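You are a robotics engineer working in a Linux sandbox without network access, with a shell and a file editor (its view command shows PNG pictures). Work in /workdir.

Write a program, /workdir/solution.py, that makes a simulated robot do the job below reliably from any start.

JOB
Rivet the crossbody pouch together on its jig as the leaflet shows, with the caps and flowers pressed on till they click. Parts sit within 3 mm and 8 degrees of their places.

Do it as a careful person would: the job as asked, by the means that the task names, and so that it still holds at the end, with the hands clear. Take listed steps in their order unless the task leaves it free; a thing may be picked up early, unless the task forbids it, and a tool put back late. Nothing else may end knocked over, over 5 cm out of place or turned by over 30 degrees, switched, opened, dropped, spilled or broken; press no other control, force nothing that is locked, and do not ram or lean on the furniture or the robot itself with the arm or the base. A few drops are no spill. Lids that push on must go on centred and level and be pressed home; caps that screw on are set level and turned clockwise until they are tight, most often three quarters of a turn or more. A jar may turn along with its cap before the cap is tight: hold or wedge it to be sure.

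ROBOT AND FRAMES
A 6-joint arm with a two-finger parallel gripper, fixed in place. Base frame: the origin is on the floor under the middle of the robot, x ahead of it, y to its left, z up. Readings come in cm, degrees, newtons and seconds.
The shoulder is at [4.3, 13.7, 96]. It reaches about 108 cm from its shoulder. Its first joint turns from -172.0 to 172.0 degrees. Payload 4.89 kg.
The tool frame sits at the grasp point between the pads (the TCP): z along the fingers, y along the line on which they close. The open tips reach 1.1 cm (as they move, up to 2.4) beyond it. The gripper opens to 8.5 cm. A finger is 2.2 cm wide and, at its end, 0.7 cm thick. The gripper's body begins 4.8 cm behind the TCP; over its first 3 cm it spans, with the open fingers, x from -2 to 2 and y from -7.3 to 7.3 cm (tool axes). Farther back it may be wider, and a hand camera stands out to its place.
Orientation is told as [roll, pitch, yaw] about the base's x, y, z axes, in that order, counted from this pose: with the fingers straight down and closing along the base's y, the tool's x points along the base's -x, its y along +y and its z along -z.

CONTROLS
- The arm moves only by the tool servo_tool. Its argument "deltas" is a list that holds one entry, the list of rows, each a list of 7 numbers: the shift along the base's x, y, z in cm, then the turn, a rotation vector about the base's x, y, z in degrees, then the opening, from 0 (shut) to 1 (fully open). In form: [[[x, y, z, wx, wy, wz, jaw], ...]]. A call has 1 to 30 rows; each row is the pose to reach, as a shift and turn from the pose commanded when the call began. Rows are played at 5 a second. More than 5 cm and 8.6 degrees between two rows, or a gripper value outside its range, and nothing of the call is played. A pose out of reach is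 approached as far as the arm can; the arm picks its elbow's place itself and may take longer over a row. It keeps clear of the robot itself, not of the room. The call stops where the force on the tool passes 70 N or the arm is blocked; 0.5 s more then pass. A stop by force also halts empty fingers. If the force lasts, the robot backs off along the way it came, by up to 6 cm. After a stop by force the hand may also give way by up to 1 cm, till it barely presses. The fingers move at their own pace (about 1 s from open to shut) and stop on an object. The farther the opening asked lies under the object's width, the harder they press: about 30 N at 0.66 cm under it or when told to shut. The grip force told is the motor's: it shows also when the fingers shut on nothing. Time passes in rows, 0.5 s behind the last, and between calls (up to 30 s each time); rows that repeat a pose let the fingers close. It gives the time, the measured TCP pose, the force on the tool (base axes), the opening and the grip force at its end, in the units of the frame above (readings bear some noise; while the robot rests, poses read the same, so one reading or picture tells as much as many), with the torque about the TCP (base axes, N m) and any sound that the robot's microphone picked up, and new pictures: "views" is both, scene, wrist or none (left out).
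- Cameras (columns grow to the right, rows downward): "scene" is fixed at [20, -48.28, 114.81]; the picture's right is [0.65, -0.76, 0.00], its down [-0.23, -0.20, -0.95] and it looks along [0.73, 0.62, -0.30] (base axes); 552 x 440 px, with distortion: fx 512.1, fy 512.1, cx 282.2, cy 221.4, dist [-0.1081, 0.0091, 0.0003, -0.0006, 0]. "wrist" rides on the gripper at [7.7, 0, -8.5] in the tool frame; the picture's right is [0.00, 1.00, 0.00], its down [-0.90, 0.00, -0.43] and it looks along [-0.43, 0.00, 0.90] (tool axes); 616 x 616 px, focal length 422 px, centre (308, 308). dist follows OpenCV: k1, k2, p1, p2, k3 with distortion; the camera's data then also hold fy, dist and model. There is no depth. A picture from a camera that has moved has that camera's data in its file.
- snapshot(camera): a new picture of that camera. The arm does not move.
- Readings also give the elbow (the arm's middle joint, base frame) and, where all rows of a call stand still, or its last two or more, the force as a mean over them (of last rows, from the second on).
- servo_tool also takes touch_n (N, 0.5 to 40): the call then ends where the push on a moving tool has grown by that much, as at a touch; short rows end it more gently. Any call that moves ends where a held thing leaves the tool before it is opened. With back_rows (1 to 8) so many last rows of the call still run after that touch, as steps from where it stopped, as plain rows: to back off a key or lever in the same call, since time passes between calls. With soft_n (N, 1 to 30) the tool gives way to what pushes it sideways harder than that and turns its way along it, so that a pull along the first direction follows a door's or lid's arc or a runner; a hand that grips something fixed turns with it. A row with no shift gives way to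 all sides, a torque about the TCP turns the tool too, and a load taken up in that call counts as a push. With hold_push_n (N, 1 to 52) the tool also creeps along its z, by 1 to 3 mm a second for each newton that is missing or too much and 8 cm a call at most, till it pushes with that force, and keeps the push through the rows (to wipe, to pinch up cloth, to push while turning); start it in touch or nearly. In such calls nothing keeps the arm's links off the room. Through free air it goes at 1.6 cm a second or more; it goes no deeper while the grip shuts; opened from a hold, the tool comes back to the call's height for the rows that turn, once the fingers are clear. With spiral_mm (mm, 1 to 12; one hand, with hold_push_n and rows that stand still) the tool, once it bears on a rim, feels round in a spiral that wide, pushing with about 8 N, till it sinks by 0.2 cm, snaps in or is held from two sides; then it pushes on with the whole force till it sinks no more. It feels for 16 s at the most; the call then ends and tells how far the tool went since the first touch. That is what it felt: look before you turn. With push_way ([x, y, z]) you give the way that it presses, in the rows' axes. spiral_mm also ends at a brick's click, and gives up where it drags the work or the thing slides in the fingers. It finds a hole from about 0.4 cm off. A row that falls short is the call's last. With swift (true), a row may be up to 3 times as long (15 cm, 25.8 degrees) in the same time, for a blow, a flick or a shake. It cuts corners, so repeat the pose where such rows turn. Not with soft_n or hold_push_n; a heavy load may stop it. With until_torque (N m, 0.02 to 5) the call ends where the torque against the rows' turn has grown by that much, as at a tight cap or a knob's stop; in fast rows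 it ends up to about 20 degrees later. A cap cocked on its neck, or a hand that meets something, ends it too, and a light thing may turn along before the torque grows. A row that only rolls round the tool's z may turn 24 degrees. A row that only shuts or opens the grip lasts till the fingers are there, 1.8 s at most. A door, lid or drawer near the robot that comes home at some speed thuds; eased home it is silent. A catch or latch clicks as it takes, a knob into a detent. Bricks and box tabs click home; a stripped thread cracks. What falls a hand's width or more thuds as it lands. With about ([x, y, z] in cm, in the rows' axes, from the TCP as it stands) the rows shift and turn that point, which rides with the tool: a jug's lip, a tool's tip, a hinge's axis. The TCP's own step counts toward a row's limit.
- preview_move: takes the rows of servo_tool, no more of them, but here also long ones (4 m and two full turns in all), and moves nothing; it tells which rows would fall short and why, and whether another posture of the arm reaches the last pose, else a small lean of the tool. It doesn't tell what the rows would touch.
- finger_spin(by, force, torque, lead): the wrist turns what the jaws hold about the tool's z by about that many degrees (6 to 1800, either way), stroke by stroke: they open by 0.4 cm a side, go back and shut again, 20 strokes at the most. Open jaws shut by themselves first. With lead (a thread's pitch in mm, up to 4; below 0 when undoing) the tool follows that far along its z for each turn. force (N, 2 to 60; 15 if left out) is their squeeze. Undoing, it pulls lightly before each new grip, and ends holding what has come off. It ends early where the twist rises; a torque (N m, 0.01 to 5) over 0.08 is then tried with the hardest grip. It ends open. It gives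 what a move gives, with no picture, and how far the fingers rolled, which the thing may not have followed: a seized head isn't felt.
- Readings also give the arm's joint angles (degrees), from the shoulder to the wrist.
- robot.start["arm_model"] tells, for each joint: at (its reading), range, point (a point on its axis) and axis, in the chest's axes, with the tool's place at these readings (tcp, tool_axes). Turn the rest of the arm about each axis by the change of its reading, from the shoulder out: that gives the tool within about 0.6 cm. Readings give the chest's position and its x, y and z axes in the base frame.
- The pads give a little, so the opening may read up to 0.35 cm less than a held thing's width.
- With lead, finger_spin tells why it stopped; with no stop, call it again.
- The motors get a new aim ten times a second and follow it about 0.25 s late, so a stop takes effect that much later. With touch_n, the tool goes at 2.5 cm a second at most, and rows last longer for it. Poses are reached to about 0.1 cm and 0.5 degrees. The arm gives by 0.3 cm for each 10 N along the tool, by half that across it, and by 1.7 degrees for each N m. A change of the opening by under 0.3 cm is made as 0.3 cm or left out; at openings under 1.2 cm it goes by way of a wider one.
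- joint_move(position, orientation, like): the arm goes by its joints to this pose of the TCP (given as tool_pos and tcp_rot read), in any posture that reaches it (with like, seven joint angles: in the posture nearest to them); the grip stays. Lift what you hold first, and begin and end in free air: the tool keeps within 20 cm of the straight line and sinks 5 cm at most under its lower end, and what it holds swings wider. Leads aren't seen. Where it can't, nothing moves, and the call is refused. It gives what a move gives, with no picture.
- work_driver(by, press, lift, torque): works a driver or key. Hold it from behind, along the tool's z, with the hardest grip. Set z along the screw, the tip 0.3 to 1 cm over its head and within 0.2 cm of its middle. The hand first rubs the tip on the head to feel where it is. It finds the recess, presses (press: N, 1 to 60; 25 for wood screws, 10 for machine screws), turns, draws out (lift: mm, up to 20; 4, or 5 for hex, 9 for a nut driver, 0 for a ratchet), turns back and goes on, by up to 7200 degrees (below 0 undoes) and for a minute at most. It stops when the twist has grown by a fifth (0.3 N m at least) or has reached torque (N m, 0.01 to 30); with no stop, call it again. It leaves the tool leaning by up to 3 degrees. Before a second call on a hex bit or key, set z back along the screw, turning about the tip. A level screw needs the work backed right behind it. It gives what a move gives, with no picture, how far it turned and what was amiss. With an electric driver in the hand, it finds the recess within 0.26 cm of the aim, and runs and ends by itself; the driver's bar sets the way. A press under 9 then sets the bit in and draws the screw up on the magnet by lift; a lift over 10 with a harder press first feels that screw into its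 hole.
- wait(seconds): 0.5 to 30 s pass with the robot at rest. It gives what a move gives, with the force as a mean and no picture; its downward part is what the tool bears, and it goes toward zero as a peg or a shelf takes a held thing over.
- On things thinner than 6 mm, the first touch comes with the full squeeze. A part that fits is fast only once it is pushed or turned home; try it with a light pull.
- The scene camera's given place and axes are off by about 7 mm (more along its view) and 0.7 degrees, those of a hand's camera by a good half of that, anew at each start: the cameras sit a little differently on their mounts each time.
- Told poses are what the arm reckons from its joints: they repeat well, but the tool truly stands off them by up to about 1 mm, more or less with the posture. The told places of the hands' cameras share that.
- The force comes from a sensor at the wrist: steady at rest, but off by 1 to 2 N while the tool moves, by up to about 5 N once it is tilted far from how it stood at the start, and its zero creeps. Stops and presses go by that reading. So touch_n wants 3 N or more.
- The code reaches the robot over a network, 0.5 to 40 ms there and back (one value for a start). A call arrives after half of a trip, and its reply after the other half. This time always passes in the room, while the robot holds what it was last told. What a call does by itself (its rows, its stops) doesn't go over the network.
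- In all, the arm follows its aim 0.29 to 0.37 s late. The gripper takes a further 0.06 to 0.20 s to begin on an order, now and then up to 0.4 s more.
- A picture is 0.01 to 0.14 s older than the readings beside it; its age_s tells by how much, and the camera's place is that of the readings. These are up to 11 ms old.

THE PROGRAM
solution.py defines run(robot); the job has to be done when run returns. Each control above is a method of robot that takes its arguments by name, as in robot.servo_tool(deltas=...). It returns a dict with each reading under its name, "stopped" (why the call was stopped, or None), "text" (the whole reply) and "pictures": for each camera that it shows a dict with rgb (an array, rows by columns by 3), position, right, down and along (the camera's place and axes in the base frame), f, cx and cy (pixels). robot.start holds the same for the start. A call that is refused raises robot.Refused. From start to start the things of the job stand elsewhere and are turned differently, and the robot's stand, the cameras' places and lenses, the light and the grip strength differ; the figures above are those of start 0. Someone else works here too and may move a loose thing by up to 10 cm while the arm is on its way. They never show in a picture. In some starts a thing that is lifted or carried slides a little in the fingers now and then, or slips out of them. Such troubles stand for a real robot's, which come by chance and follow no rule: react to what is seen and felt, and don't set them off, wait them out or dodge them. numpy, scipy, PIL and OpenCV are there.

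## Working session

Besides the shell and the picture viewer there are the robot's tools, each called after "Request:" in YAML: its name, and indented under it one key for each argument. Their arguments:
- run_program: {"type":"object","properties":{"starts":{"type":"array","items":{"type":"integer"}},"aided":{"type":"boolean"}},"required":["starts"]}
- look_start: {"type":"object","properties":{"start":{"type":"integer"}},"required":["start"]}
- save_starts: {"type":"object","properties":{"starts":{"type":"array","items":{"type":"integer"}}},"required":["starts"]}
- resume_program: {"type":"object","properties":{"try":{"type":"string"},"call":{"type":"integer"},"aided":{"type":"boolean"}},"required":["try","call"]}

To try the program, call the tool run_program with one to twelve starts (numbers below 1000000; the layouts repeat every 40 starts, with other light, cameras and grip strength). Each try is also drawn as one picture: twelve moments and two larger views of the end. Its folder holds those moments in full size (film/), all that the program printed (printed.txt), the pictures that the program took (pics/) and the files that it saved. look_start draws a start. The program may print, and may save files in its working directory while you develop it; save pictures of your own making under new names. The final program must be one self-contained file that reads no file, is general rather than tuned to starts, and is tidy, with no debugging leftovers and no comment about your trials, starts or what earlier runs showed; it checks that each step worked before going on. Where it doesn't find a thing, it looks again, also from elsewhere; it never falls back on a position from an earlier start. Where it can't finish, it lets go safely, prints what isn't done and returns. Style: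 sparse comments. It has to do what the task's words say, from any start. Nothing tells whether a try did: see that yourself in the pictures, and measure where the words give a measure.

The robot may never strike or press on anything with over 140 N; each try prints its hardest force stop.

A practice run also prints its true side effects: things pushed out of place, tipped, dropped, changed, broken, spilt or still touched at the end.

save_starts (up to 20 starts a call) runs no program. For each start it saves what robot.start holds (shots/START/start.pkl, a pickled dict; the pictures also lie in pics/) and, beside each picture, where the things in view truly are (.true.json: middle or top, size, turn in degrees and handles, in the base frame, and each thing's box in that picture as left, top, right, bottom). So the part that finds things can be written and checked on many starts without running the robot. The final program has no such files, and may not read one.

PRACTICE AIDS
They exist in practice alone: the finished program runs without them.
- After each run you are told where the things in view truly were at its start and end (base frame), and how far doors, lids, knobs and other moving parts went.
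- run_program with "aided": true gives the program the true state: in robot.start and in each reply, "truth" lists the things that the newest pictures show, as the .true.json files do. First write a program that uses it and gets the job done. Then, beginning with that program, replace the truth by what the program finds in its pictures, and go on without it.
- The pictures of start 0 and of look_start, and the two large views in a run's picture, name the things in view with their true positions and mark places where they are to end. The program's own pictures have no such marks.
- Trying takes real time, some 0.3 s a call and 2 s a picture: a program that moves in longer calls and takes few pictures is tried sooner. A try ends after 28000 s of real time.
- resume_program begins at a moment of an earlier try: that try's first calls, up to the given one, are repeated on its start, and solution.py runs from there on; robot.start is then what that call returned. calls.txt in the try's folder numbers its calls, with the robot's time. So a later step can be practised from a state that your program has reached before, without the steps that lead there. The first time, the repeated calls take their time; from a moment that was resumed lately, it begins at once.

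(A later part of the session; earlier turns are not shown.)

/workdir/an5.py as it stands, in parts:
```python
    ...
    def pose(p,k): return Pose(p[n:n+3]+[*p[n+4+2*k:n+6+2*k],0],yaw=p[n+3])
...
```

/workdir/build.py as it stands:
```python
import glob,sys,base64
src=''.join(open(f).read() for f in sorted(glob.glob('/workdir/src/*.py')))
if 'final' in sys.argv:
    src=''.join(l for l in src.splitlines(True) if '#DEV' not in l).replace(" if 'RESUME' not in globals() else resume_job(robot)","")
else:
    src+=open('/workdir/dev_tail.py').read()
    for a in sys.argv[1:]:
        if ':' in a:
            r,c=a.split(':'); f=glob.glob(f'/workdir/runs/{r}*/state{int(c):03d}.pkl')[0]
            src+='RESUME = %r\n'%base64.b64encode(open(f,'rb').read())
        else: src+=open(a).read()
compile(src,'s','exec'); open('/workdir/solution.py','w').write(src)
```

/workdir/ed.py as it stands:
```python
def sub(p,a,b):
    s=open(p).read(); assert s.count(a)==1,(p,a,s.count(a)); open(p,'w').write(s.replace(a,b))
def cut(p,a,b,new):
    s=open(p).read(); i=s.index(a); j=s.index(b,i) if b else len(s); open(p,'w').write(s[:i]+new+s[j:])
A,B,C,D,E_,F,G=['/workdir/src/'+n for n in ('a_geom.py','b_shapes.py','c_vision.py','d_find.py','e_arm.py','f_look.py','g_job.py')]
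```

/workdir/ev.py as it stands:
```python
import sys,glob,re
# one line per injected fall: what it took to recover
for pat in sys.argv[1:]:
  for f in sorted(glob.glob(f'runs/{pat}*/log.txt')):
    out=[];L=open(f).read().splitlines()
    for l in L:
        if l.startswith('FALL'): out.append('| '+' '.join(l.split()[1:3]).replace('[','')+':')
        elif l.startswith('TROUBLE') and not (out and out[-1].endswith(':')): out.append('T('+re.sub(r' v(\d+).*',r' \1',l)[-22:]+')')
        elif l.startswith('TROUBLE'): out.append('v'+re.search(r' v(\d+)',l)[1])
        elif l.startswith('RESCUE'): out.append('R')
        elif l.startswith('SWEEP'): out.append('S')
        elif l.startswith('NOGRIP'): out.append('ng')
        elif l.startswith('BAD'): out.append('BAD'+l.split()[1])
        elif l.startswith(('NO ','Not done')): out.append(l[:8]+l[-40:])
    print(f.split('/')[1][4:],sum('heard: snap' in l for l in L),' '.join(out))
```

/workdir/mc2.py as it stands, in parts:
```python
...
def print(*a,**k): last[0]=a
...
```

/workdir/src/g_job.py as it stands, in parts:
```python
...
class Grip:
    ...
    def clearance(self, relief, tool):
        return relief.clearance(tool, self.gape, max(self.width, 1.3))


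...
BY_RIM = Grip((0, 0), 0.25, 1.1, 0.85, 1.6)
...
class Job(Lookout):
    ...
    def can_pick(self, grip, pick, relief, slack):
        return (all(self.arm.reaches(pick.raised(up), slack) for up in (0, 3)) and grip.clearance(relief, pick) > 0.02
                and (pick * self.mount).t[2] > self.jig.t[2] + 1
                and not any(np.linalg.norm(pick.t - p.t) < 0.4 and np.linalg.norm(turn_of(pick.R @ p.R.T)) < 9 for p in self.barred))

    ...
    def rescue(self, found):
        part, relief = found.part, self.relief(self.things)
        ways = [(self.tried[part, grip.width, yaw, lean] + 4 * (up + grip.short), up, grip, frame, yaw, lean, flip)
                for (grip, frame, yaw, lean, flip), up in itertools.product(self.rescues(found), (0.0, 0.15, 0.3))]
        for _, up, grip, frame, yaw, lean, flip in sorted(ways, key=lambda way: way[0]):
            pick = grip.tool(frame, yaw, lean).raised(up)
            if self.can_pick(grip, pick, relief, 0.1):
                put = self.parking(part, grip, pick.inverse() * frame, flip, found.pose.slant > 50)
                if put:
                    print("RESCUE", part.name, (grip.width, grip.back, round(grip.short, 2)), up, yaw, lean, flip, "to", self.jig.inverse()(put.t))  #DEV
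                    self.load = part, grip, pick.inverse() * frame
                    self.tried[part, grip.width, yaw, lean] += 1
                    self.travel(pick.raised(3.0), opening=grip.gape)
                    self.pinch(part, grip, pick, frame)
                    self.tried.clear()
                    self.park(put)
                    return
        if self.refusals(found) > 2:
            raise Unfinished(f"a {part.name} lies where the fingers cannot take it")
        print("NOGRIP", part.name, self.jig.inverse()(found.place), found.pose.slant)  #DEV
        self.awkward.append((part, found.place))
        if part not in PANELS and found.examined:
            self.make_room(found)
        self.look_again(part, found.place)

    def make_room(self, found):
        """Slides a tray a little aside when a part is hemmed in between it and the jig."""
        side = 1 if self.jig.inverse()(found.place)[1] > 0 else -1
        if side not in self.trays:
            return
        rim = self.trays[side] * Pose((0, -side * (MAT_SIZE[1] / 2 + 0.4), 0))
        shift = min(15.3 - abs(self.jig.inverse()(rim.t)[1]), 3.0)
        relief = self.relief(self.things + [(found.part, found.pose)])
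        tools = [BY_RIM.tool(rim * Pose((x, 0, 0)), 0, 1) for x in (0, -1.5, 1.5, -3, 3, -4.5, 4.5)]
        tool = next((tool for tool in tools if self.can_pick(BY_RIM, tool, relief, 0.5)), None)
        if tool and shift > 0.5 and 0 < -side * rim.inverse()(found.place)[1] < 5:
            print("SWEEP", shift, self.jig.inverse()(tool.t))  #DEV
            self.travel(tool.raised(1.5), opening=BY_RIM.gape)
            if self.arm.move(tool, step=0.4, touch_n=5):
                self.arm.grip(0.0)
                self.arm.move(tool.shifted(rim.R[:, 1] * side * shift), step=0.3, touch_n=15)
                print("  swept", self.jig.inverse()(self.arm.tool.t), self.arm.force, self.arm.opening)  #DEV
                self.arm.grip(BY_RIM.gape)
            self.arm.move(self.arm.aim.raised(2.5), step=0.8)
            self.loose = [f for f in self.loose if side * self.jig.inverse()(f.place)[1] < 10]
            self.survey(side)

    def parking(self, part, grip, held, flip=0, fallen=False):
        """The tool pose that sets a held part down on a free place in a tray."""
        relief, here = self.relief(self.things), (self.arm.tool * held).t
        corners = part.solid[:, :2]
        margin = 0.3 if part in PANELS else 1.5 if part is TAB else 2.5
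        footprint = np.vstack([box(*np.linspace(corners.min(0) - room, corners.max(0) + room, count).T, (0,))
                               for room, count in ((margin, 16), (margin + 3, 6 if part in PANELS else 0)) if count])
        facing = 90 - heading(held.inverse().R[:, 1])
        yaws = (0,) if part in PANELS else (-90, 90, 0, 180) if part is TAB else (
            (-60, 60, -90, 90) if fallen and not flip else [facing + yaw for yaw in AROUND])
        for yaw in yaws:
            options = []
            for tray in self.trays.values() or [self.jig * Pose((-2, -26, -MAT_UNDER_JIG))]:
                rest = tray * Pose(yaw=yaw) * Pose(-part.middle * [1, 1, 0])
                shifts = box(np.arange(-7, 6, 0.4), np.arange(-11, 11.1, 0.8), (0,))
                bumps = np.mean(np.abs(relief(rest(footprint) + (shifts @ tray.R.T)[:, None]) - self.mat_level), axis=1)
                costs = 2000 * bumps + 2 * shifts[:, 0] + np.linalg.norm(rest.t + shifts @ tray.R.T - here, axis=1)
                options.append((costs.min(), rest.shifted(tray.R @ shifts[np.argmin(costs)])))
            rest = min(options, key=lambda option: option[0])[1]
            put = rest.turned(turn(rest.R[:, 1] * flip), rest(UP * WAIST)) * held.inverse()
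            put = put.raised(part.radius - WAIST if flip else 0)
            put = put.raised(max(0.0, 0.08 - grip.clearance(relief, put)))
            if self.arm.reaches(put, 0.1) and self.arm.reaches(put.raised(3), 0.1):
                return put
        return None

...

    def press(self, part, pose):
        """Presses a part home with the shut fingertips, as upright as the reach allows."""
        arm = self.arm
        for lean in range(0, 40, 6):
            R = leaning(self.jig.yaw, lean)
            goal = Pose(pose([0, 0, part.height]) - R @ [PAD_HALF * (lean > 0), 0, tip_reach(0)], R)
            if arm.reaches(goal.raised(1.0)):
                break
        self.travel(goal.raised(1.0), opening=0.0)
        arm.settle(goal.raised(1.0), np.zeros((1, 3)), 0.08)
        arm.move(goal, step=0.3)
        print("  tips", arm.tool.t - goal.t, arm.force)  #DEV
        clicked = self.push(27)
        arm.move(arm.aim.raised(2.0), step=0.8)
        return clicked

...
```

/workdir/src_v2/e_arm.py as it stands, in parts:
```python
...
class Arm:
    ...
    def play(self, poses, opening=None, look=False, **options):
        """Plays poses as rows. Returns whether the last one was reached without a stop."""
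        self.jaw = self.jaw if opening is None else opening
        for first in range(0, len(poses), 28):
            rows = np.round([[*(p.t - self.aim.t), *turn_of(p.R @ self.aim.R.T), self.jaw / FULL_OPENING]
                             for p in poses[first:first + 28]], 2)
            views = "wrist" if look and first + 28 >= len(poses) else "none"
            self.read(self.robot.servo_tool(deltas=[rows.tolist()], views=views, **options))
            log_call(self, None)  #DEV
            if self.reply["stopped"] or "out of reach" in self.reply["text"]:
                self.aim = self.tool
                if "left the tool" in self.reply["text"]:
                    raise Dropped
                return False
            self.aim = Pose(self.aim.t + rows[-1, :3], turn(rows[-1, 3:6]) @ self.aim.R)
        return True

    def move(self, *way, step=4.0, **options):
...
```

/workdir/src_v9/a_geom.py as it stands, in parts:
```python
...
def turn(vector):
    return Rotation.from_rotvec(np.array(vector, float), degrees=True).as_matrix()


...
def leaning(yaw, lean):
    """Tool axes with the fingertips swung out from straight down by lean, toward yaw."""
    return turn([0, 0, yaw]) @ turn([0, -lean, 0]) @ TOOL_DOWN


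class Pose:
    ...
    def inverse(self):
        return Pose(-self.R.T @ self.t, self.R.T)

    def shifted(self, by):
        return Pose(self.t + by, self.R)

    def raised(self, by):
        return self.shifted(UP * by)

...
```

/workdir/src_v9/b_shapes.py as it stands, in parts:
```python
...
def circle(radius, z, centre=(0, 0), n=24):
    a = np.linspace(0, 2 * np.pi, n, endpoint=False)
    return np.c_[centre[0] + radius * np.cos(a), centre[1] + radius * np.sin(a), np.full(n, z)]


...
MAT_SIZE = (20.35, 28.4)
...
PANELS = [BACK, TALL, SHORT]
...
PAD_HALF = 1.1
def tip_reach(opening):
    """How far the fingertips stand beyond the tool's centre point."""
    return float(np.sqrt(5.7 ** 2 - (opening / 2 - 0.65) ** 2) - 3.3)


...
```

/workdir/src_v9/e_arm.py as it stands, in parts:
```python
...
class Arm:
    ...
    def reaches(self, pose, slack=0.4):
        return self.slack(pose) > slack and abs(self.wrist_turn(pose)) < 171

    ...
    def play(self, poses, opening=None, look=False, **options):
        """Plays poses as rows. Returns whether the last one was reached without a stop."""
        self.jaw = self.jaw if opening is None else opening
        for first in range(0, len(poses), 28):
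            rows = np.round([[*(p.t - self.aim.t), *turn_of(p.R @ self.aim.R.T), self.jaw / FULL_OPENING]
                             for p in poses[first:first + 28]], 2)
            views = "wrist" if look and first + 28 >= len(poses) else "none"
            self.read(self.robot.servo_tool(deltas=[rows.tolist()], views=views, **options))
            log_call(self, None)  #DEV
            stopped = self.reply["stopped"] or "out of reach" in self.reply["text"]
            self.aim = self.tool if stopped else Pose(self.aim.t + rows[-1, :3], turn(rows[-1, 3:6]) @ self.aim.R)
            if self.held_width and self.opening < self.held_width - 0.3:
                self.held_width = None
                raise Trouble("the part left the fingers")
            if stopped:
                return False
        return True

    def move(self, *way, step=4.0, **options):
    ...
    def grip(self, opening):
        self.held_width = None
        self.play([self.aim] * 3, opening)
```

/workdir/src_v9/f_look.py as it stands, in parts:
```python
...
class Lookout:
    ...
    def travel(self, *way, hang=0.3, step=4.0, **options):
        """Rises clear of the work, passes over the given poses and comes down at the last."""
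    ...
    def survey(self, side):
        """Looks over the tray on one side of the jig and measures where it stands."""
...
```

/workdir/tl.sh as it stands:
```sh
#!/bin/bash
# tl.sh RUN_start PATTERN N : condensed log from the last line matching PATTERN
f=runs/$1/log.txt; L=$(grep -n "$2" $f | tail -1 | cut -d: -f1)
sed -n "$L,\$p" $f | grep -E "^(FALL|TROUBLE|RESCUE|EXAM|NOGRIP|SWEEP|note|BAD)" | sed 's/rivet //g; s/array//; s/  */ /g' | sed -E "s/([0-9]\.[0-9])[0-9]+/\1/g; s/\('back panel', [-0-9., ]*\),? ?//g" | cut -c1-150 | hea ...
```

Request:
run_program:
  starts: [136,137,140,143,144,145,146,147]

```text
start 136: the program ran to its end; ended at 971 s after 385 calls; force stops 0; side effects: none; picture: runs/044_start136/film.png
truly, at the start (base frame, cm): rivet post middle [74.9, -0.9, 76.3], turned -91.0 degrees; rivet post middle [74.8, -5.1, 76.3], turned -91.0 degrees; rivet post middle [74.7, -9.3, 76.3], turned -91.0 degrees; rivet post middle [79.1, -0.9, 76.3], turned -91.0 degrees; rivet post middle [79.0, -5.1, 76.3], turned -91.0 degrees; rivet post middle [78.9, -9.3, 76.3], turned -91.0 degrees; back panel middle [82.2, 50.9, 76.2], turned -91.0 degrees; tall pocket middle [81.6, 36.9, 76.2], turned -91.0 degrees; short pocket middle [86.3, -20.4, 76.2], turned -91.0 degrees; strap tab middle [75.7, -16.3, 76.0], turned -91.0 degrees; strap tab middle [75.5, -23.3, 76.0], turned -91.0 degrees; rivet cap middle [83.3, -1.0, 76.0], turned -91.0 degrees; rivet cap middle [83.2, -5.2, 76.0], turned -91.0 degrees; rivet cap middle [83.1, -9.4, 76.0], turned -91.0 degrees; rivet cap middle [87.5, -1.1, 76.0], turned -91.0 degrees; rivet cap middle [87.4, -5.3, 76.0], turned -91.0 degrees
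truly, at the end (base frame, cm): back panel middle [89.0, 16.4, 77.1], turned -90.0 degrees; tall pocket middle [87.2, 16.5, 77.3], turned -90.0 degrees; short pocket middle [85.2, 16.4, 77.6], turned -90.0 degrees; strap tab middle [93.8, 22.9, 77.5], turned 91.0 degrees; strap tab middle [93.8, 9.9, 77.5], turned -92.0 degrees; rivet cap middle [93.8, 12.1, 77.7], turned -159.0 degrees; rivet cap middle [89.8, 12.1, 77.7], turned -94.0 degrees; rivet cap middle [80.3, 20.9, 77.7], turned -91.0 degrees; rivet cap middle [93.8, 20.9, 77.7], turned 158.0 degrees; rivet cap middle [89.8, 20.9, 77.7], turned -91.0 degrees; rivet cap middle [80.3, 12.1, 77.7], turned -95.0 degrees; felt flower middle [83.3, 18.0, 77.8], turned -149.0 degrees; felt flower middle [85.1, 14.5, 77.8], turned -149.0 degrees; rivet jig middle [89.0, 16.5, 76.1], turned -90.0 degrees; crossbody pouch leaflet middle [113.5, 16.5, 88.3], turned -90.0 degrees; panel tray middle [82.1, 43.9, 75.6], turned -91.0 degrees
Done: the pouch is riveted together.

start 137: the program ran to its end; ended at 1071 s after 437 calls; force stops 0; side effects: none; picture: runs/044_start137/film.png
truly, at the start (base frame, cm): rivet post middle [70.2, 4.3, 76.3], turned -90.0 degrees; rivet post middle [70.2, 0.1, 76.3], turned -90.0 degrees; rivet post middle [70.2, -4.1, 76.3], turned -90.0 degrees; rivet post middle [74.4, 4.3, 76.3], turned -90.0 degrees; rivet post middle [74.4, 0.1, 76.3], turned -90.0 degrees; rivet post middle [74.4, -4.1, 76.3], turned -90.0 degrees; back panel middle [78.0, 56.5, 76.2], turned -89.0 degrees; tall pocket middle [77.7, 42.4, 76.2], turned -89.0 degrees; short pocket middle [81.9, -15.0, 76.2], turned -90.0 degrees; strap tab middle [71.2, -11.1, 76.0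], turned -90.0 degrees; strap tab middle [71.2, -18.1, 76.0], turned -90.0 degrees; rivet cap middle [78.6, 4.3, 76.0], turned -90.0 degrees; rivet cap middle [78.6, 0.1, 76.0], turned -90.0 degrees; rivet cap middle [78.6, -4.1, 76.0], turned -90.0 degrees; rivet cap middle [82.8, 4.3, 76.0], turned -90.0 degrees; rivet cap middle [82.8, 0.1, 76.0], turned -90.0 degrees
truly, at the end (base frame, cm): back panel middle [84.1, 21.5, 77.1], turned -90.0 degrees; tall pocket middle [82.2, 21.5, 77.3], turned -90.0 degrees; short pocket middle [80.1, 21.5, 77.6], turned -90.0 degrees; strap tab middle [88.7, 28.1, 77.5], turned 91.0 degrees; strap tab middle [88.8, 14.9, 77.5], turned -91.0 degrees; rivet cap middle [88.8, 17.1, 77.7], turned -156.0 degrees; rivet cap middle [84.8, 17.1, 77.7], turned -90.0 degrees; rivet cap middle [75.3, 25.9, 77.7], turned -90.0 degrees; rivet cap middle [88.8, 25.9, 77.7], turned -66.0 degrees; rivet cap middle [84.8, 25.9, 77.7], turned -91.0 degrees; rivet cap middle [75.3, 17.1, 77.7], turned 158.0 degrees; felt flower middle [78.2, 23.1, 77.8], turned -31.0 degrees; felt flower middle [80.0, 19.6, 77.8], turned -89.0 degrees; rivet jig middle [84.0, 21.5, 76.1], turned -90.0 degrees; crossbody pouch leaflet middle [108.5, 21.5, 88.3], turned -90.0 degrees; panel tray middle [78.0, 49.5, 75.6], turned -89.0 degrees
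Done: the pouch is riveted together.

start 140: the program ran to its end; ended at 891 s after 381 calls; force stops 0; side effects: none; picture: runs/044_start140/film.png
truly, at the start (base frame, cm): rivet post middle [78.7, 4.8, 76.3], turned -89.0 degrees; rivet post middle [78.8, 0.6, 76.3], turned -89.0 degrees; rivet post middle [78.8, -3.6, 76.3], turned -89.0 degrees; rivet post middle [82.9, 4.8, 76.3], turned -89.0 degrees; rivet post middle [83.0, 0.6, 76.3], turned -89.0 degrees; rivet post middle [83.0, -3.6, 76.3], turned -89.0 degrees; back panel middle [86.4, 59.5, 76.2], turned -86.0 degrees; tall pocket middle [87.0, 45.5, 76.2], turned -86.0 degrees; short pocket middle [90.7, -14.4, 76.2], turned -89.0 degrees; strap tab middle [79.9, -10.6, 76.0], turned -89.0 degrees; strap tab middle [80.0, -17.6, 76.0], turned -89.0 degrees; rivet cap middle [87.1, 4.9, 76.0], turned -89.0 degrees; rivet cap middle [87.2, 0.7, 76.0], turned -89.0 degrees; rivet cap middle [87.2, -3.5, 76.0], turned -89.0 degrees; rivet cap middle [91.3, 4.9, 76.0], turned -89.0 degrees; rivet cap middle [91.4, 0.7, 76.0], turned -89.0 degrees
truly, at the end (base frame, cm): back panel middle [93.9, 21.4, 77.1], turned -90.0 degrees; tall pocket middle [92.0, 21.4, 77.3], turned -90.0 degrees; short pocket middle [90.1, 21.4, 77.6], turned -90.0 degrees; strap tab middle [98.7, 28.0, 77.5], turned 89.0 degrees; strap tab middle [98.8, 14.9, 77.5], turned -91.0 degrees; rivet cap middle [98.8, 17.1, 77.7], turned -112.0 degrees; rivet cap middle [94.8, 17.1, 77.7], turned -83.0 degrees; rivet cap middle [85.3, 25.9, 77.7], turned -73.0 degrees; rivet cap middle [98.8, 25.9, 77.7], turned 158.0 degrees; rivet cap middle [94.8, 25.9, 77.7], turned -86.0 degrees; rivet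 cap middle [85.3, 17.1, 77.7], turned -88.0 degrees; felt flower middle [88.2, 23.0, 77.8], turned 30.0 degrees; felt flower middle [90.0, 19.5, 77.8], turned -90.0 degrees; rivet jig middle [94.0, 21.5, 76.1], turned -90.0 degrees; crossbody pouch leaflet middle [118.5, 21.5, 88.3], turned -90.0 degrees; rivet tray middle [86.7, -6.9, 75.6], turned -89.0 degrees
Done: the pouch is riveted together.

start 143: the program ran to its end; ended at 953 s after 388 calls; force stops 0; side effects: none; picture: runs/044_start143/film.png
truly, at the start (base frame, cm): rivet post middle [78.6, 4.9, 76.3], turned -87.0 degrees; rivet post middle [78.9, 0.7, 76.3], turned -87.0 degrees; rivet post middle [79.1, -3.5, 76.3], turned -87.0 degrees; rivet post middle [82.8, 5.1, 76.3], turned -87.0 degrees; rivet post middle [83.1, 0.9, 76.3], turned -87.0 degrees; rivet post middle [83.3, -3.2, 76.3], turned -87.0 degrees; back panel middle [85.6, 55.9, 76.2], turned -90.0 degrees; tall pocket middle [85.3, 41.9, 76.2], turned -90.0 degrees; short pocket middle [91.5, -13.7, 76.2], turned -87.0 degrees; strap tab middle [80.6, -10.4, 76.0], turned -87.0 degrees; strap tab middle [81.0, -17.4, 76.0], turned -87.0 degrees; rivet cap middle [87.0, 5.4, 76.0], turned -87.0 degrees; rivet cap middle [87.3, 1.2, 76.0], turned -87.0 degrees; rivet cap middle [87.5, -3.0, 76.0], turned -87.0 degrees; rivet cap middle [91.2, 5.6, 76.0], turned -87.0 degrees; rivet cap middle [91.5, 1.4, 76.0], turned -87.0 degrees
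truly, at the end (base frame, cm): back panel middle [94.0, 21.5, 77.1], turned -90.0 degrees; tall pocket middle [92.0, 21.5, 77.3], turned -90.0 degrees; short pocket middle [90.0, 21.5, 77.6], turned -90.0 degrees; strap tab middle [98.8, 28.0, 77.5], turned 89.0 degrees; strap tab middle [98.8, 14.9, 77.5], turned -92.0 degrees; rivet cap middle [98.8, 17.1, 77.7], turned -111.0 degrees; rivet cap middle [94.8, 17.1, 77.7], turned -64.0 degrees; rivet cap middle [85.3, 25.9, 77.7], turned -63.0 degrees; rivet cap middle [98.8, 25.9, 77.7], turned 158.0 degrees; rivet cap middle [94.8, 25.9, 77.7], turned -67.0 degrees; rivet cap middle [85.3, 17.1, 77.7], turned -162.0 degrees; felt flower middle [88.1, 23.1, 77.8], turned -92.0 degrees; felt flower middle [89.9, 19.6, 77.8], turned -90.0 degrees; rivet jig middle [94.0, 21.5, 76.1], turned -90.0 degrees; crossbody pouch leaflet middle [118.5, 21.5, 88.3], turned -90.0 degrees; rivet tray middle [87.1, -6.4, 75.6], turned -87.0 degrees
Done: the pouch is riveted together.

start 144: the program ran to its end; ended at 1369 s after 525 calls; force stops 0; side effects: none; picture: runs/044_start144/film.png
truly, at the start (base frame, cm): rivet post middle [74.7, 4.2, 76.3], turned -91.0 degrees; rivet post middle [74.6, 0.0, 76.3], turned -91.0 degrees; rivet post middle [74.5, -4.2, 76.3], turned -91.0 degrees; rivet post middle [78.9, 4.1, 76.3], turned -91.0 degrees; rivet post middle [78.8, -0.1, 76.3], turned -91.0 degrees; rivet post middle [78.7, -4.3, 76.3], turned -91.0 degrees; back panel middle [81.7, 57.5, 76.2], turned -90.0 degrees; tall pocket middle [81.4, 43.4, 76.2], turned -90.0 degrees; short pocket middle [85.9, -15.4, 76.2], turned -91.0 degrees; strap tab middle [75.3, -11.2, 76.0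], turned -91.0 degrees; strap tab middle [75.1, -18.2, 76.0], turned -91.0 degrees; rivet cap middle [83.1, 4.0, 76.0], turned -91.0 degrees; rivet cap middle [83.0, -0.2, 76.0], turned -91.0 degrees; rivet cap middle [82.8, -4.4, 76.0], turned -91.0 degrees; rivet cap middle [87.3, 3.9, 76.0], turned -91.0 degrees; rivet cap middle [87.2, -0.3, 76.0], turned -91.0 degrees
truly, at the end (base frame, cm): back panel middle [88.9, 21.5, 77.1], turned -90.0 degrees; tall pocket middle [87.0, 21.5, 77.3], turned -90.0 degrees; short pocket middle [85.0, 21.5, 77.6], turned -90.0 degrees; strap tab middle [93.7, 28.0, 77.5], turned 90.0 degrees; strap tab middle [93.8, 14.9, 77.5], turned -92.0 degrees; rivet cap middle [93.8, 25.9, 77.7], turned -24.0 degrees; rivet cap middle [89.8, 17.1, 77.7], turned -93.0 degrees; rivet cap middle [80.3, 25.9, 77.7], turned 157.0 degrees; rivet cap middle [93.8, 17.1, 77.7], turned -113.0 degrees; rivet cap middle [89.8, 25.9, 77.7], turned -93.0 degrees; rivet cap middle [80.3, 17.1, 77.7], turned -96.0 degrees; felt flower middle [83.1, 23.1, 77.8], turned -31.0 degrees; felt flower middle [84.9, 19.6, 77.8], turned -30.0 degrees; rivet jig middle [89.0, 21.5, 76.1], turned -90.0 degrees; crossbody pouch leaflet middle [113.5, 21.5, 88.3], turned -90.0 degrees; panel tray middle [81.8, 50.4, 75.6], turned -90.0 degrees
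Done: the pouch is riveted together.

start 145: the program ran to its end; ended at 823 s after 333 calls; force stops 0; side effects: none; picture: runs/044_start145/film.png
truly, at the start (base frame, cm): rivet post middle [80.2, -5.7, 76.3], turned -90.0 degrees; rivet post middle [80.2, -9.9, 76.3], turned -90.0 degrees; rivet post middle [80.2, -14.1, 76.3], turned -90.0 degrees; rivet post middle [84.4, -5.7, 76.3], turned -90.0 degrees; rivet post middle [84.4, -9.9, 76.3], turned -90.0 degrees; rivet post middle [84.4, -14.1, 76.3], turned -90.0 degrees; back panel middle [87.3, 45.8, 76.2], turned -91.0 degrees; tall pocket middle [86.7, 31.8, 76.2], turned -91.0 degrees; short pocket middle [91.9, -25.0, 76.2], turned -90.0 degrees; strap tab middle [81.2, -21.1, 76.0], turned -90.0 degrees; strap tab middle [81.2, -28.1, 76.0], turned -90.0 degrees; rivet cap middle [88.6, -5.7, 76.0], turned -90.0 degrees; rivet cap middle [88.6, -9.9, 76.0], turned -90.0 degrees; rivet cap middle [88.6, -14.1, 76.0], turned -90.0 degrees; rivet cap middle [92.8, -5.7, 76.0], turned -90.0 degrees; rivet cap middle [92.8, -9.9, 76.0], turned -90.0 degrees
truly, at the end (base frame, cm): back panel middle [94.0, 11.6, 77.1], turned -90.0 degrees; tall pocket middle [92.2, 11.5, 77.3], turned -90.0 degrees; short pocket middle [90.1, 11.6, 77.6], turned -90.0 degrees; strap tab middle [98.7, 18.1, 77.5], turned 91.0 degrees; strap tab middle [98.8, 5.0, 77.5], turned -91.0 degrees; rivet cap middle [94.8, 15.9, 77.7], turned -90.0 degrees; rivet cap middle [85.3, 15.9, 77.7], turned -91.0 degrees; rivet cap middle [93.1, 1.0, 75.6], turned 177.0 degrees; rivet cap middle [98.8, 7.1, 77.7], turned -90.0 degrees; rivet cap middle [94.8, 7.1, 77.7], turned -90.0 degrees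; felt flower middle [96.5, -7.5, 76.1], turned -90.0 degrees; felt flower middle [96.5, -13.5, 76.1], turned -90.0 degrees; rivet jig middle [94.0, 11.5, 76.1], turned -90.0 degrees; rivet tray middle [88.1, -18.5, 75.6], turned -90.0 degrees; crossbody pouch leaflet middle [118.5, 11.5, 88.3], turned -90.0 degrees; pressing board middle [113.5, -24.5, 75.6], turned -90.0 degrees
Not done: cap 6, yellow flower, pink flower (a rivet cap lies where the fingers cannot take it).

start 146: the program ran to its end; ended at 1283 s after 500 calls; force stops 0; side effects: none; picture: runs/044_start146/film.png
truly, at the start (base frame, cm): rivet post middle [74.8, -9.0, 76.3], turned -92.0 degrees; rivet post middle [74.7, -13.2, 76.3], turned -92.0 degrees; rivet post middle [74.6, -17.4, 76.3], turned -92.0 degrees; rivet post middle [79.0, -9.1, 76.3], turned -92.0 degrees; rivet post middle [78.9, -13.3, 76.3], turned -92.0 degrees; rivet post middle [78.8, -17.5, 76.3], turned -92.0 degrees; back panel middle [82.3, 42.8, 76.2], turned -91.0 degrees; tall pocket middle [81.6, 28.9, 76.2], turned -91.0 degrees; short pocket middle [86.0, -28.6, 76.2], turned -92.0 degrees; strap tab middle [75.4, -24.4, 76.0], turned -92.0 degrees; strap tab middle [75.2, -31.4, 76.0], turned -92.0 degrees; rivet cap middle [83.2, -9.2, 76.0], turned -92.0 degrees; rivet cap middle [83.1, -13.4, 76.0], turned -92.0 degrees; rivet cap middle [83.0, -17.6, 76.0], turned -92.0 degrees; rivet cap middle [87.4, -9.3, 76.0], turned -92.0 degrees; rivet cap middle [87.3, -13.5, 76.0], turned -92.0 degrees
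truly, at the end (base frame, cm): back panel middle [89.0, 6.5, 77.1], turned -90.0 degrees; tall pocket middle [87.1, 6.4, 77.3], turned -90.0 degrees; short pocket middle [85.1, 6.4, 77.6], turned -90.0 degrees; strap tab middle [93.7, 13.1, 77.5], turned 91.0 degrees; strap tab middle [93.9, -0.1, 77.5], turned -91.0 degrees; rivet cap middle [93.8, 10.9, 77.7], turned -111.0 degrees; rivet cap middle [89.8, 10.9, 77.7], turned -93.0 degrees; rivet cap middle [80.3, 10.9, 77.7], turned -93.0 degrees; rivet cap middle [80.3, 2.1, 77.7], turned 112.0 degrees; rivet cap middle [93.8, 2.1, 77.7], turned -156.0 degrees; rivet cap middle [89.8, 2.1, 77.7], turned -91.0 degrees; felt flower middle [83.2, 8.0, 77.8], turned -150.0 degrees; felt flower middle [85.0, 4.5, 77.8], turned -90.0 degrees; rivet jig middle [89.0, 6.5, 76.1], turned -90.0 degrees; crossbody pouch leaflet middle [113.5, 6.5, 88.3], turned -90.0 degrees; panel tray middle [82.1, 35.8, 75.6], turned -91.0 degrees
Done: the pouch is riveted together.

start 147: the program ran to its end; ended at 1285 s after 496 calls; force stops 0; side effects: none; picture: runs/044_start147/film.png
truly, at the start (base frame, cm): rivet post middle [65.2, -0.7, 76.3], turned -90.0 degrees; rivet post middle [65.2, -4.9, 76.3], turned -90.0 degrees; rivet post middle [65.2, -9.1, 76.3], turned -90.0 degrees; rivet post middle [69.4, -0.7, 76.3], turned -90.0 degrees; rivet post middle [69.4, -4.9, 76.3], turned -90.0 degrees; rivet post middle [69.4, -9.1, 76.3], turned -90.0 degrees; back panel middle [73.0, 52.5, 76.2], turned -90.0 degrees; tall pocket middle [72.6, 38.5, 76.2], turned -90.0 degrees; short pocket middle [76.9, -20.0, 76.2], turned -90.0 degrees; strap tab middle [66.2, -16.1, 76.0], turned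 -90.0 degrees; strap tab middle [66.2, -23.1, 76.0], turned -90.0 degrees; rivet cap middle [73.6, -0.7, 76.0], turned -90.0 degrees; rivet cap middle [73.6, -4.9, 76.0], turned -90.0 degrees; rivet cap middle [73.6, -9.1, 76.0], turned -90.0 degrees; rivet cap middle [77.8, -0.7, 76.0], turned -90.0 degrees; rivet cap middle [77.8, -4.9, 76.0], turned -90.0 degrees
truly, at the end (base frame, cm): back panel middle [79.0, 16.5, 77.1], turned -90.0 degrees; tall pocket middle [77.1, 16.5, 77.3], turned -90.0 degrees; short pocket middle [75.1, 16.5, 77.6], turned -90.0 degrees; strap tab middle [83.7, 23.1, 77.5], turned 90.0 degrees; strap tab middle [83.8, 9.9, 77.5], turned -92.0 degrees; rivet cap middle [83.8, 12.1, 77.7], turned -22.0 degrees; rivet cap middle [79.8, 20.9, 77.7], turned -24.0 degrees; rivet cap middle [70.3, 20.9, 77.7], turned -91.0 degrees; rivet cap middle [79.8, 12.1, 77.7], turned -109.0 degrees; rivet cap middle [83.8, 20.9, 77.7], turned -90.0 degrees; rivet cap middle [70.3, 12.1, 77.7], turned -87.0 degrees; felt flower middle [73.2, 18.0, 77.8], turned 31.0 degrees; felt flower middle [75.0, 14.6, 77.8], turned -150.0 degrees; rivet jig middle [79.0, 16.5, 76.1], turned -90.0 degrees; crossbody pouch leaflet middle [103.5, 16.5, 88.3], turned -90.0 degrees; panel tray middle [73.0, 45.5, 75.6], turned -90.0 degrees
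Done: the pouch is riveted together.
```

```bash
cd /workdir && python ev.py 044 | cut -c1-420; ./tl.sh 044_start145 "FALL cap" 40; grep -n "FALL" runs/044_start145/log.txt | tail -4
```

```text
start136 8 | post 1: v9 | back panel: v34 | tall pocket: v46 | left tab: v63 | right tab: v72 R | cap 4: v94 | cap 6: v104 | yellow flower: v111 | pink flower: v119 R T(t left the fingers 124) R T(t left the fingers 129) R R
start137 8 | post 1: v9 | post 4: v23 | back panel: v40 | tall pocket: v51 | short pocket: v64 R | left tab: v82 | right tab: v91 | cap 1: v102 | cap 6: v118 R R | yellow flower: v136 | pink flower: v144 R R
start140 8 | post 2: v12 R T(rt left the fingers 30) | back panel: v48 | short pocket: v64 | left tab: v74 | right tab: v83 | cap 2: v96 T(s not where it was 118) | pink flower: v124 R
start143 8 | post 2: v12 T(rt left the fingers 19) R | post 5: v39 | left tab: v65 | right tab: v74 R | cap 3: v94 | cap 6: v108 | yellow flower: v116 | pink flower: v125 R
start144 8 | post 3: v15 R R | post 5: v38 | post 6: v47 | back panel: v59 | tall pocket: v73 | short pocket: v86 | left tab: v99 | right tab: v114 R | cap 1: v130 R R | cap 5: v155 R | cap 6: v168 | yellow flower: v175 R | pink flower: v189 R R
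start145 5 | post 3: v15 R | back panel: v40 | left tab: v59 | right tab: v68 R | cap 1: v84 R T(issed the rivet cap 89) ng S | cap 5: v110 ng R T(ssed the rivet cap 122) ng Not done lies where the fingers cannot take it).
start146 8 | post 2: v12 | post 5: v31 | back panel: v45 R | tall pocket: v64 R | short pocket: v82 | right tab: v98 T(t left the fingers 114) | cap 1: v125 ng S | cap 2: v137 R R R R R | yellow flower: v182 | pink flower: v190 R
start147 8 T(rt left the fingers 18) | tall pocket: v40 | short pocket: v53 | left tab: v69 | right tab: v87 | cap 1: v98 R | cap 2: v111 R R R R R R | cap 3: v150 | cap 6: v161 | yellow flower: v168 T(t left the fingers 173) | pink flower: v181 R
FALL cap 5 [ 3.0 -22.2 5.0] 0.0
TROUBLE cap 5 the part left the fingers v110 [ 3.0 -17.8 5.0] 0.0
note v111 [('rca', 3.1, -23.5)] odd []
note v112 [] odd []
EXAMINED v115 post [ 3.1 -23.4 -0.4] [('cap', ([ 3.1, -23.5 , -0.8]), 0, 0, 2.7)]
NOGRIP cap [ 7.7 -10.5 -0.8] 89.9
note v118 [('rca', 7.7, -10.4)] odd []
note v119 [] odd [('post', 7.7, -10.5)]
EXAMINED v122 post [ 7.6 -10.5 -0.8] [('cap', ([ 7.6, -10.1, -0.7]), 90, -95, 2.5)]
RESCUE cap (1.2, 1.5, np.float64(0.6)) 0.3 -180 -30 0 to [ -4.1 -18.9 2.1]
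TROUBLE cap 6 the fingers missed the cap v122 [ 7.6 -12.0 1.6] 2.2
note v123 [('rca', 7.8, -10.3)] odd []
note v124 [('rca', 7.8, -10.4)] odd []
EXAMINED v127 post [ 7.7 -10.4 -0.9] [('cap', ([ 7.7, -10.0, -0.8]), 90, -93, 2.5)]
NOGRIP cap [ 7.7 -10.5 -0.8] 90.0
note v128 [('rca', 7.8, -10.4)] odd []
note v129 [] odd [('post', 7.7, -10.5)]
EXAMINED v132 post [ 7.7 -10.5 -0.8] [('cap', ([ 7.7, -10.0, -0.8]), 90, 160, 2.5)]
145:FALL left tab [ -2.   -16.79   5.2 ] 0.0
166:FALL right tab [ 6.2  -8.12  5.2 ] 0.0
197:FALL cap 1 [ 7.21 -9.    5.06] 0.0
269:FALL cap 5 [  3.04 -22.2    5.05] 0.0
```

```bash
cd /workdir && sed -n '197,235p' runs/044_start145/log.txt | cut -c1-200; cat off.py
```

```text
FALL cap 1 [ 7.21 -9.    5.06] 0.0
TROUBLE cap 1 the part left the fingers v84 [ 9.18 -4.54  5.07] 0.0
note v85 [] odd [('back panel', 3.3, -0.1), ('back panel', 3.3, -0.1), ('back panel', 3.4, -0.1), ('rivet post', 7.8, -10.7)]
EXAMINED v88 rivet post [  7.75 -10.68  -0.88] [('rivet cap', array([  7.71, -10.1 ,  -0.85]), 90, 54, 2.15)]
after v89 strap tab [98.84 15.94 76.91] d [-0.01 -0.01  0.04] [ 0.34 -0.17  0.94] [0.61 0.99 0.11] [152 107  27]
after v89 strap tab [98.91  7.04 76.88] d [ 0.04 -0.1   0.01] [-0.37 -0.61 -0.4 ] [0.59 0.99 0.04] [151 105  26]
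== step 11 call 215 t 524.6
RESCUE rivet cap (1.2, 1.5, np.float64(0.6)) 0.3 0 30 0 to [-4.44 19.4   2.16]
grip rivet cap 0.0 24.2 [ 0.   -0.07  0.16] [-0.74 -1.06  3.06] 37.1
TROUBLE cap 1 the fingers missed the rivet cap v89 [  7.73 -12.06   1.64] 2.18
note v90 [('rca', 7.7, -10.4)] odd []
note v91 [] odd [('back panel', 3.6, -0.8), ('back panel', 3.6, -0.8), ('back panel', 3.6, -0.8), ('rivet post', 7.7, -10.5)]
EXAMINED v94 rivet post [  7.7  -10.53  -0.88] [('rivet cap', array([  7.72, -10.09,  -0.87]), 90, 21, 2.16)]
after v95 strap tab [98.83 15.96 76.88] d [-0.02  0.01  0.01] [ 0.43 -0.22  0.98] [0.62 0.99 0.11] [152 105  27]
after v95 strap tab [98.87  7.06 76.88] d [ 0.01 -0.08  0.01] [-0.22 -0.38 -0.25] [0.62 0.99 0.04] [150 105  26]
== step 11 call 226 t 562.4
NOGRIP rivet cap [  7.72 -10.54  -0.87] 89.9999818453089
SWEEP 0.9370234396491401 [  0.89 -14.36   1.78]
  swept [  0.9  -15.25   1.84] [0.6 1.3 1.2] 0.48
note v96 [('pfl', 11.0, -19.0), ('yfl', 11.1, -24.9), ('rca', 3.2, -26.6), ('rca', 3.2, -22.4), ('rca', 3.2, -18.2), ('rca', 7.8, -10.4), ('rca', 7.4, -26.6), ('rca', 7.4, -22.4)] odd []
note v97 [] odd []
note v98 [('rca', 7.8, -10.5)] odd [('back panel', 3.6, -0.8), ('back panel', 3.6, -0.8), ('back panel', 3.6, -0.8)]
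EXAMINED v101 rivet post [  7.76 -10.49  -0.93] [('rivet cap', array([  7.74, -10.09,  -0.86]), 90, 112, 2.63)]
== step 11 call 238 t 592.3
plan rivet cap 0.9 18.0 0 60 0.03
close v102 rivet cap [88.59 -6.75 75.54] d [ 0.03 -0.05  0.  ] [-0. -0. -0.] [1.] [84]
plan rivet cap 0.9 18.0 0 30 0.03
grip rivet cap 1.15 33.9 [0.06 0.02 0.03] [ 0.07 -0.17  0.75] 72.5
hand v103 rivet cap [98.83 16.01 78.44] d [-0.01  0.01 -0.  ] [0.01 0.04 0.  ] [0.98] [52]
  twist 0.0015713100466143715 0.8200535801852188
mark v103 post's tip [98.87 15.9  76.12] d [ 0.05 -0.04  0.  ] [-0. -0.  0.] [1.] [19]
  probe [0. 0. 0.] [0.   0.   0.77] [-0.03  0.01  0.17] [ 0.01 -0.16  0.1 ] [ 0.3 -0.2  2.7]
   ! 615.9 ['heard: snap'] [-1.  -1.3 16.7]
  push 1.1 [-0.07 -0.   -0.12] [-1.  -1.3 16.7]
== step 12 call 251 t 620.4
plan rivet cap 0.9 18.0 0 0 0.13
close v104 rivet cap [ 92.81 -10.88  75.54] d [ 0.02 -0.03  0.  ] [0. 0. 0.] [1.] [84]
plan rivet cap 0.9 18.0 0 0 0.13
grip rivet cap 1.22 34.1 [-0.01 -0.03  0.02] [0.27 0.19 0.3 ] 63.8
import pickle,glob,sys
OFFLINE=True
src=''.join(open(f).read() for f in sorted(glob.glob('/workdir/src/**.py')))
exec(src+open('/workdir/dev_tail.py').read())
np.set_printoptions(precision=3,suppress=True,linewidth=170)
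def load(p): return pickle.load(open(p,'rb'))
def axes_of(pc):
    u,_,v=np.linalg.svd(np.c_[pc['right'],pc['down'],pc['along']]); return u@v
M0=np.c_[[0,1,0],[-.9028,0,-.4305],[-.4305,0,.9028]]; u,_,v=np.linalg.svd(M0); M0=u@v
def tool_of(pc): return Pose(pc['tool_pos'],axes_of(pc)@M0.T)
def mount_of(x): return Pose(np.array([7.7,0,-8.5])+x[:3],M0@turn(x[3:6]))
def overlay(view,items,centre=None,h=60,n=480,fingers=False):
    uv=view.middle if centre is None else view.project(centre); k=n/(2*h)
    M=np.array([[-k,0,n/2+k*uv[0]],[0,-k,n/2+k*uv[1]]])
    im=cv2.warpAffine(np.uint8(np.clip(view.picture['rgb'],0,255)),M,(n,n),flags=cv2.INTER_CUBIC)
    for edges,pose in items:
        for e in edges:
            P,N=outline(view,pose,e)
            for q in view.project(pose(P))@M[:,:2].T+M[:,2]: cv2.circle(im,(int(q[0]*8),int(q[1]*8)),5,(255,0,255) if e.measure!='magenta' else (0,255,255),-1,cv2.LINE_AA,3)
    if fingers:
        for p in finger_shapes(view.opening):
            q=hull_of(view,view.tool,p)[1]@M[:,:2].T+M[:,2]; cv2.polylines(im,[np.int32(q*8)],True,(0,255,0),1,cv2.LINE_AA,3)
    return im
def sheet(T,cols,path='/tmp/a.png'):
    while len(T)%cols: T.append(np.zeros_like(T[0]))
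    cv2.imwrite(path,np.vstack([np.hstack(T[i:i+cols]) for i in range(0,len(T),cols)])[:,:,::-1])
def lv(run,n):
    d=load(glob.glob(f'/workdir/runs/{run}*/v{n:03d}.pkl'.replace('/*/','/'))[0] if glob.glob(f'/workdir/runs/{run}*/v{n:03d}.pkl'.replace('/*/','/')) else glob.glob(f'/workdir/runs/{run}*/**/v{n:03d}.pkl',recursive=True)[0])
    pic=dict(d['pic']); pic['rgb']=cv2.imdecode(d['png'],cv2.IMREAD_UNCHANGED)
    v=View(pic,Pose(*d['tool']),Pose(*d['mount']),d['opening'],d['balance'])
    j=Job.__new__(Job); j.jig=d['jig'] and Pose(*d['jig']); P={p.name:p for p in (POST,CAP,TAB,YELLOW,PINK,BACK,TALL,SHORT)}
    j.loose=[]; j.barred=[]; j.tried=collections.Counter(); j.awkward=[]; j.trays={}; j.mount=Pose(*d['mount']); j.steps=list(leaflet(j.jig)) if j.jig else []
    for s_ in j.steps[:len(d['seated'])]: s_.done=True
    if 'state' in d: j.__dict__.update(_rich(d['state']))
    v.job=j
    return v
def whole(v,items=(),n=616): return overlay(v,items,None,308,n)
```

```bash
cd /workdir && cat x8.py; grep -n "== step\|NOGRIP" runs/044_start145/log.txt | tail -12; ls runs/044_start145/state* | tail -8; grep -n "== step\|NOGRIP" runs/041_start140/log.txt | tail -8; tail -3 runs/044_start145/calls.txt | cut -c1-200
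```

```text
def _w(self):
    self.locate_jig()
    for part in (YELLOW, PINK, YELLOW, CAP, POST, TAB):
        f = self.find(part, self.jig.t); self.loose.remove(f); print("WAS", part.name, self.jig.inverse()(f.place))
        self.drag(f); self.look_again(part, f.place)
    raise Unfinished("experiment")
Job.work = _w
220:== step 11 call 238 t 592.3
231:== step 12 call 251 t 620.4
242:== step 13 call 262 t 641.6
253:== step 14 call 273 t 662.9
264:== step 15 call 285 t 686.0
274:== step 15 call 297 t 714.0
285:== step 16 call 312 t 742.4
286:NOGRIP rivet cap [  7.72 -10.54  -0.86] 89.99986182589117
290:== step 16 call 317 t 760.9
297:== step 16 call 327 t 795.2
298:NOGRIP rivet cap [  7.7  -10.51  -0.83] 90.0001346667251
302:== step 16 call 332 t 815.1
runs/044_start145/state262.pkl
runs/044_start145/state273.pkl
runs/044_start145/state285.pkl
runs/044_start145/state297.pkl
runs/044_start145/state312.pkl
runs/044_start145/state317.pkl
runs/044_start145/state327.pkl
runs/044_start145/state332.pkl
313:== step 17 call 334 t 810.6
324:== step 17 call 349 t 855.2
325:NOGRIP yellow flower [  9.79 -15.3    0.01] 15.999244432272642
329:== step 17 call 354 t 872.5
330:NOGRIP yellow flower [  9.78 -15.31   0.03] 16.133446795259683
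334:== step 17 call 359 t 890.6
335:NOGRIP yellow flower [  9.81 -15.31   0.02] 16.14978386533368
339:== step 17 call 364 t 908.2
331 810.8 s servo_tool
332 815.1 s servo_tool
333 822.5 s servo_tool
```

```bash
cd /workdir && python - <<'E'
from ed import *
cut(G,"    def press(self, part, pose):","        self.travel(goal.raised(1.0), opening=0.0)",'''    def tips_on(self, point):
        """The tool pose that sets the shut fingertips on a point, as upright as the reach allows."""
        for lean in range(0, 40, 6):
            R = leaning(self.jig.yaw, lean)
            tool = Pose(point - R @ [PAD_HALF * (lean > 0), 0, tip_reach(0)], R)
            if self.arm.reaches(tool.raised(1.0)):
                break
        return tool

    def press(self, part, pose):
        """Presses a part home with the shut fingertips."""
        arm, goal = self.arm, self.tips_on(pose([0, 0, part.height]))
''')
sub(G,"    def parking(self, part, grip, held, flip=0, fallen=False):",'''    def drag(self, found):
        """Draws a hemmed-in part toward open ground under a light push of the shut fingertips."""
        relief, heights = self.relief(self.things), found.pose(found.part.solid)[:, 2]
        ground = found.place + np.vstack([circle(radius, 0) for radius in (0.5, 1.5, 2.5)])
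        way = min(circle(1.0, 0, n=12), key=lambda way: np.maximum(relief(np.array([ground + way, ground + 2 * way])), heights.min()).mean())
        tools = [self.tips_on(np.r_[found.place[:2], heights.max()] + share * way) for share in (0, 0.3, 0.6)]
        tool = next((tool for tool in tools if relief.clearance(tool.raised(-0.1), 0.0) > 0), None)
        print("DRAG", way, tool and tool.t)  #DEV
        if tool:
            self.travel(tool.raised(1.0), opening=0.0)
            self.arm.move(tool.raised(-0.5), step=0.15, touch_n=3)
            start = self.arm.aim
            print("  touched", self.arm.tool.t - tool.t, self.arm.force)  #DEV
            self.arm.play([start.shifted(way * max(far, 0)) for far in np.arange(-1, 2.3, 0.2)], hold_push_n=4)
            print("  dragged", self.arm.tool.t - tool.t, self.arm.force)  #DEV
            self.arm.move(self.arm.aim.raised(2.5), step=0.8)

    def parking(self, part, grip, held, flip=0, fallen=False):''')
sub(E_,'''            self.aim = self.tool if stopped else Pose(self.aim.t + rows[-1, :3], turn(rows[-1, 3:6]) @ self.aim.R)
''','''            aim = Pose(self.aim.t + rows[-1, :3], turn(rows[-1, 3:6]) @ self.aim.R)
            self.aim = self.tool if stopped or "hold_push_n" in options else aim
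''')
sub(G,'''        if part not in PANELS and found.examined:
            self.make_room(found)
''','''        if part not in PANELS and found.examined and not self.make_room(found):
            self.drag(found)
''')
cut(G,"    def make_room(self, found):","    def drag(self",'''    def make_room(self, found):
        """Slides a tray a little aside if a part is hemmed in between it and the jig. Returns whether it did."""
        side = 1 if self.jig.inverse()(found.place)[1] > 0 else -1
        if side not in self.trays:
            return False
        rim = self.trays[side] * Pose((0, -side * (MAT_SIZE[1] / 2 + 0.4), 0))
        shift = min(15.3 - abs(self.jig.inverse()(rim.t)[1]), 3.0)
        relief = self.relief(self.things + [(found.part, found.pose)])
        tools = [BY_RIM.tool(rim * Pose((x, 0, 0)), 0, 1) for x in (0, -1.5, 1.5, -3, 3, -4.5, 4.5)]
        tool = next((tool for tool in tools if self.can_pick(BY_RIM, tool, relief, 0.5)), None)
        if not (tool and shift > 0.5 and 0 < -side * rim.inverse()(found.place)[1] < 5):
            return False
        print("SWEEP", shift, self.jig.inverse()(tool.t))  #DEV
        self.travel(tool.raised(1.5), opening=BY_RIM.gape)
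        if self.arm.move(tool, step=0.4, touch_n=5):
            self.arm.grip(0.0)
            self.arm.move(tool.shifted(rim.R[:, 1] * side * shift), step=0.3, touch_n=15)
            print("  swept", self.jig.inverse()(self.arm.tool.t), self.arm.force, self.arm.opening)  #DEV
            self.arm.grip(BY_RIM.gape)
        self.arm.move(self.arm.aim.raised(2.5), step=0.8)
        self.loose = [f for f in self.loose if side * self.jig.inverse()(f.place)[1] < 10]
        self.survey(side)
        return True

''')
E
python build.py 044_start145:312
```

```text
(no output)
```

Request:
resume_program:
  try: "044_start145"
  call: 312

```text
start 145: the program ran to its end; ended at 937 s after 80 calls; force stops 0; side effects: none; picture: runs/045_start145/film.png
truly, at the start (base frame, cm): rivet post middle [80.2, -5.7, 76.3], turned -90.0 degrees; rivet post middle [80.2, -9.9, 76.3], turned -90.0 degrees; rivet post middle [80.2, -14.1, 76.3], turned -90.0 degrees; rivet post middle [84.4, -5.7, 76.3], turned -90.0 degrees; rivet post middle [84.4, -9.9, 76.3], turned -90.0 degrees; rivet post middle [84.4, -14.1, 76.3], turned -90.0 degrees; back panel middle [87.3, 45.8, 76.2], turned -91.0 degrees; tall pocket middle [86.7, 31.8, 76.2], turned -91.0 degrees; short pocket middle [91.9, -25.0, 76.2], turned -90.0 degrees; strap tab middle [81.2, -21.1, 76.0], turned -90.0 degrees; strap tab middle [81.2, -28.1, 76.0], turned -90.0 degrees; rivet cap middle [88.6, -5.7, 76.0], turned -90.0 degrees; rivet cap middle [88.6, -9.9, 76.0], turned -90.0 degrees; rivet cap middle [88.6, -14.1, 76.0], turned -90.0 degrees; rivet cap middle [92.8, -5.7, 76.0], turned -90.0 degrees; rivet cap middle [92.8, -9.9, 76.0], turned -90.0 degrees
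truly, at the end (base frame, cm): back panel middle [94.0, 11.6, 77.1], turned -90.0 degrees; tall pocket middle [92.1, 11.6, 77.3], turned -90.0 degrees; short pocket middle [90.1, 11.6, 77.6], turned -90.0 degrees; strap tab middle [98.7, 18.1, 77.5], turned 91.0 degrees; strap tab middle [98.8, 5.0, 77.5], turned -91.0 degrees; rivet cap middle [98.8, 15.9, 77.7], turned -115.0 degrees; rivet cap middle [94.8, 15.9, 77.7], turned -90.0 degrees; rivet cap middle [85.3, 15.9, 77.7], turned -91.0 degrees; rivet cap middle [85.3, 7.1, 77.7], turned -23.0 degrees; rivet cap middle [98.8, 7.1, 77.7], turned -90.0 degrees; rivet cap middle [94.8, 7.1, 77.7], turned -89.0 degrees; felt flower middle [88.2, 13.2, 77.8], turned -90.0 degrees; felt flower middle [90.0, 9.7, 77.8], turned -91.0 degrees; rivet jig middle [94.0, 11.5, 76.1], turned -90.0 degrees; crossbody pouch leaflet middle [118.5, 11.5, 88.3], turned -90.0 degrees; panel tray middle [87.2, 38.8, 75.6], turned -91.0 degrees
Done: the pouch is riveted together.
```

```bash
cd /workdir && grep -E "DRAG|touched|dragged|RESCUE|EXAM|TROUBLE|NOGRIP|  !" runs/045_start145/log.txt | cut -c1-170 | head -20; python build.py 041_start140:349
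```

```text
NOGRIP rivet cap [  7.72 -10.54  -0.86] 89.99986182589117
DRAG [-0. -1.  0.] [93.1   0.67 78.51]
   ! 749.3 ['stopped in row 9: the force on the tool changed by as much as was asked; the commanded pose now lies on the ro'] [ 0.1 -0.4  0.6]
  touched [0.02 0.03 0.05] [ 0.1 -0.4  0.6]
  dragged [ 0.04 -2.16 -0.76] [0.4 0.1 0.5]
EXAMINED v122 rivet post [  7.9  -11.09  -0.93] [('rivet cap', array([  7.74, -10.77,  -0.5 ]), 138, -91, 2.37)]
RESCUE rivet cap (1.2, 0.7, 0.0) 0.0 -180 1 0 to [ -3.62 -19.84   1.65]
EXAMINED v127 rivet post [ -3.33 -20.11  -0.43] [('rivet cap', array([ -3.32, -20.36,   0.03]), 138, 120, 2.53)]
RESCUE rivet cap (1.18, 0.0, 0.0) 0.0 180 -52 97 to [ -6.18 -21.03   1.67]
EXAMINED v132 rivet post [ -4.96 -21.02  -0.43] [('rivet cap', array([ -4.91, -21.03,  -0.9 ]), 0, 0, 2.65)]
   ! 872.6 ['heard: snap'] [-2.2 -0.8 18.5]
   ! 903.7 ['heard: snap'] [-3.5 -0.6 19.4]
   ! 931.0 ['heard: snap'] [-1.   1.4 17.3]
```

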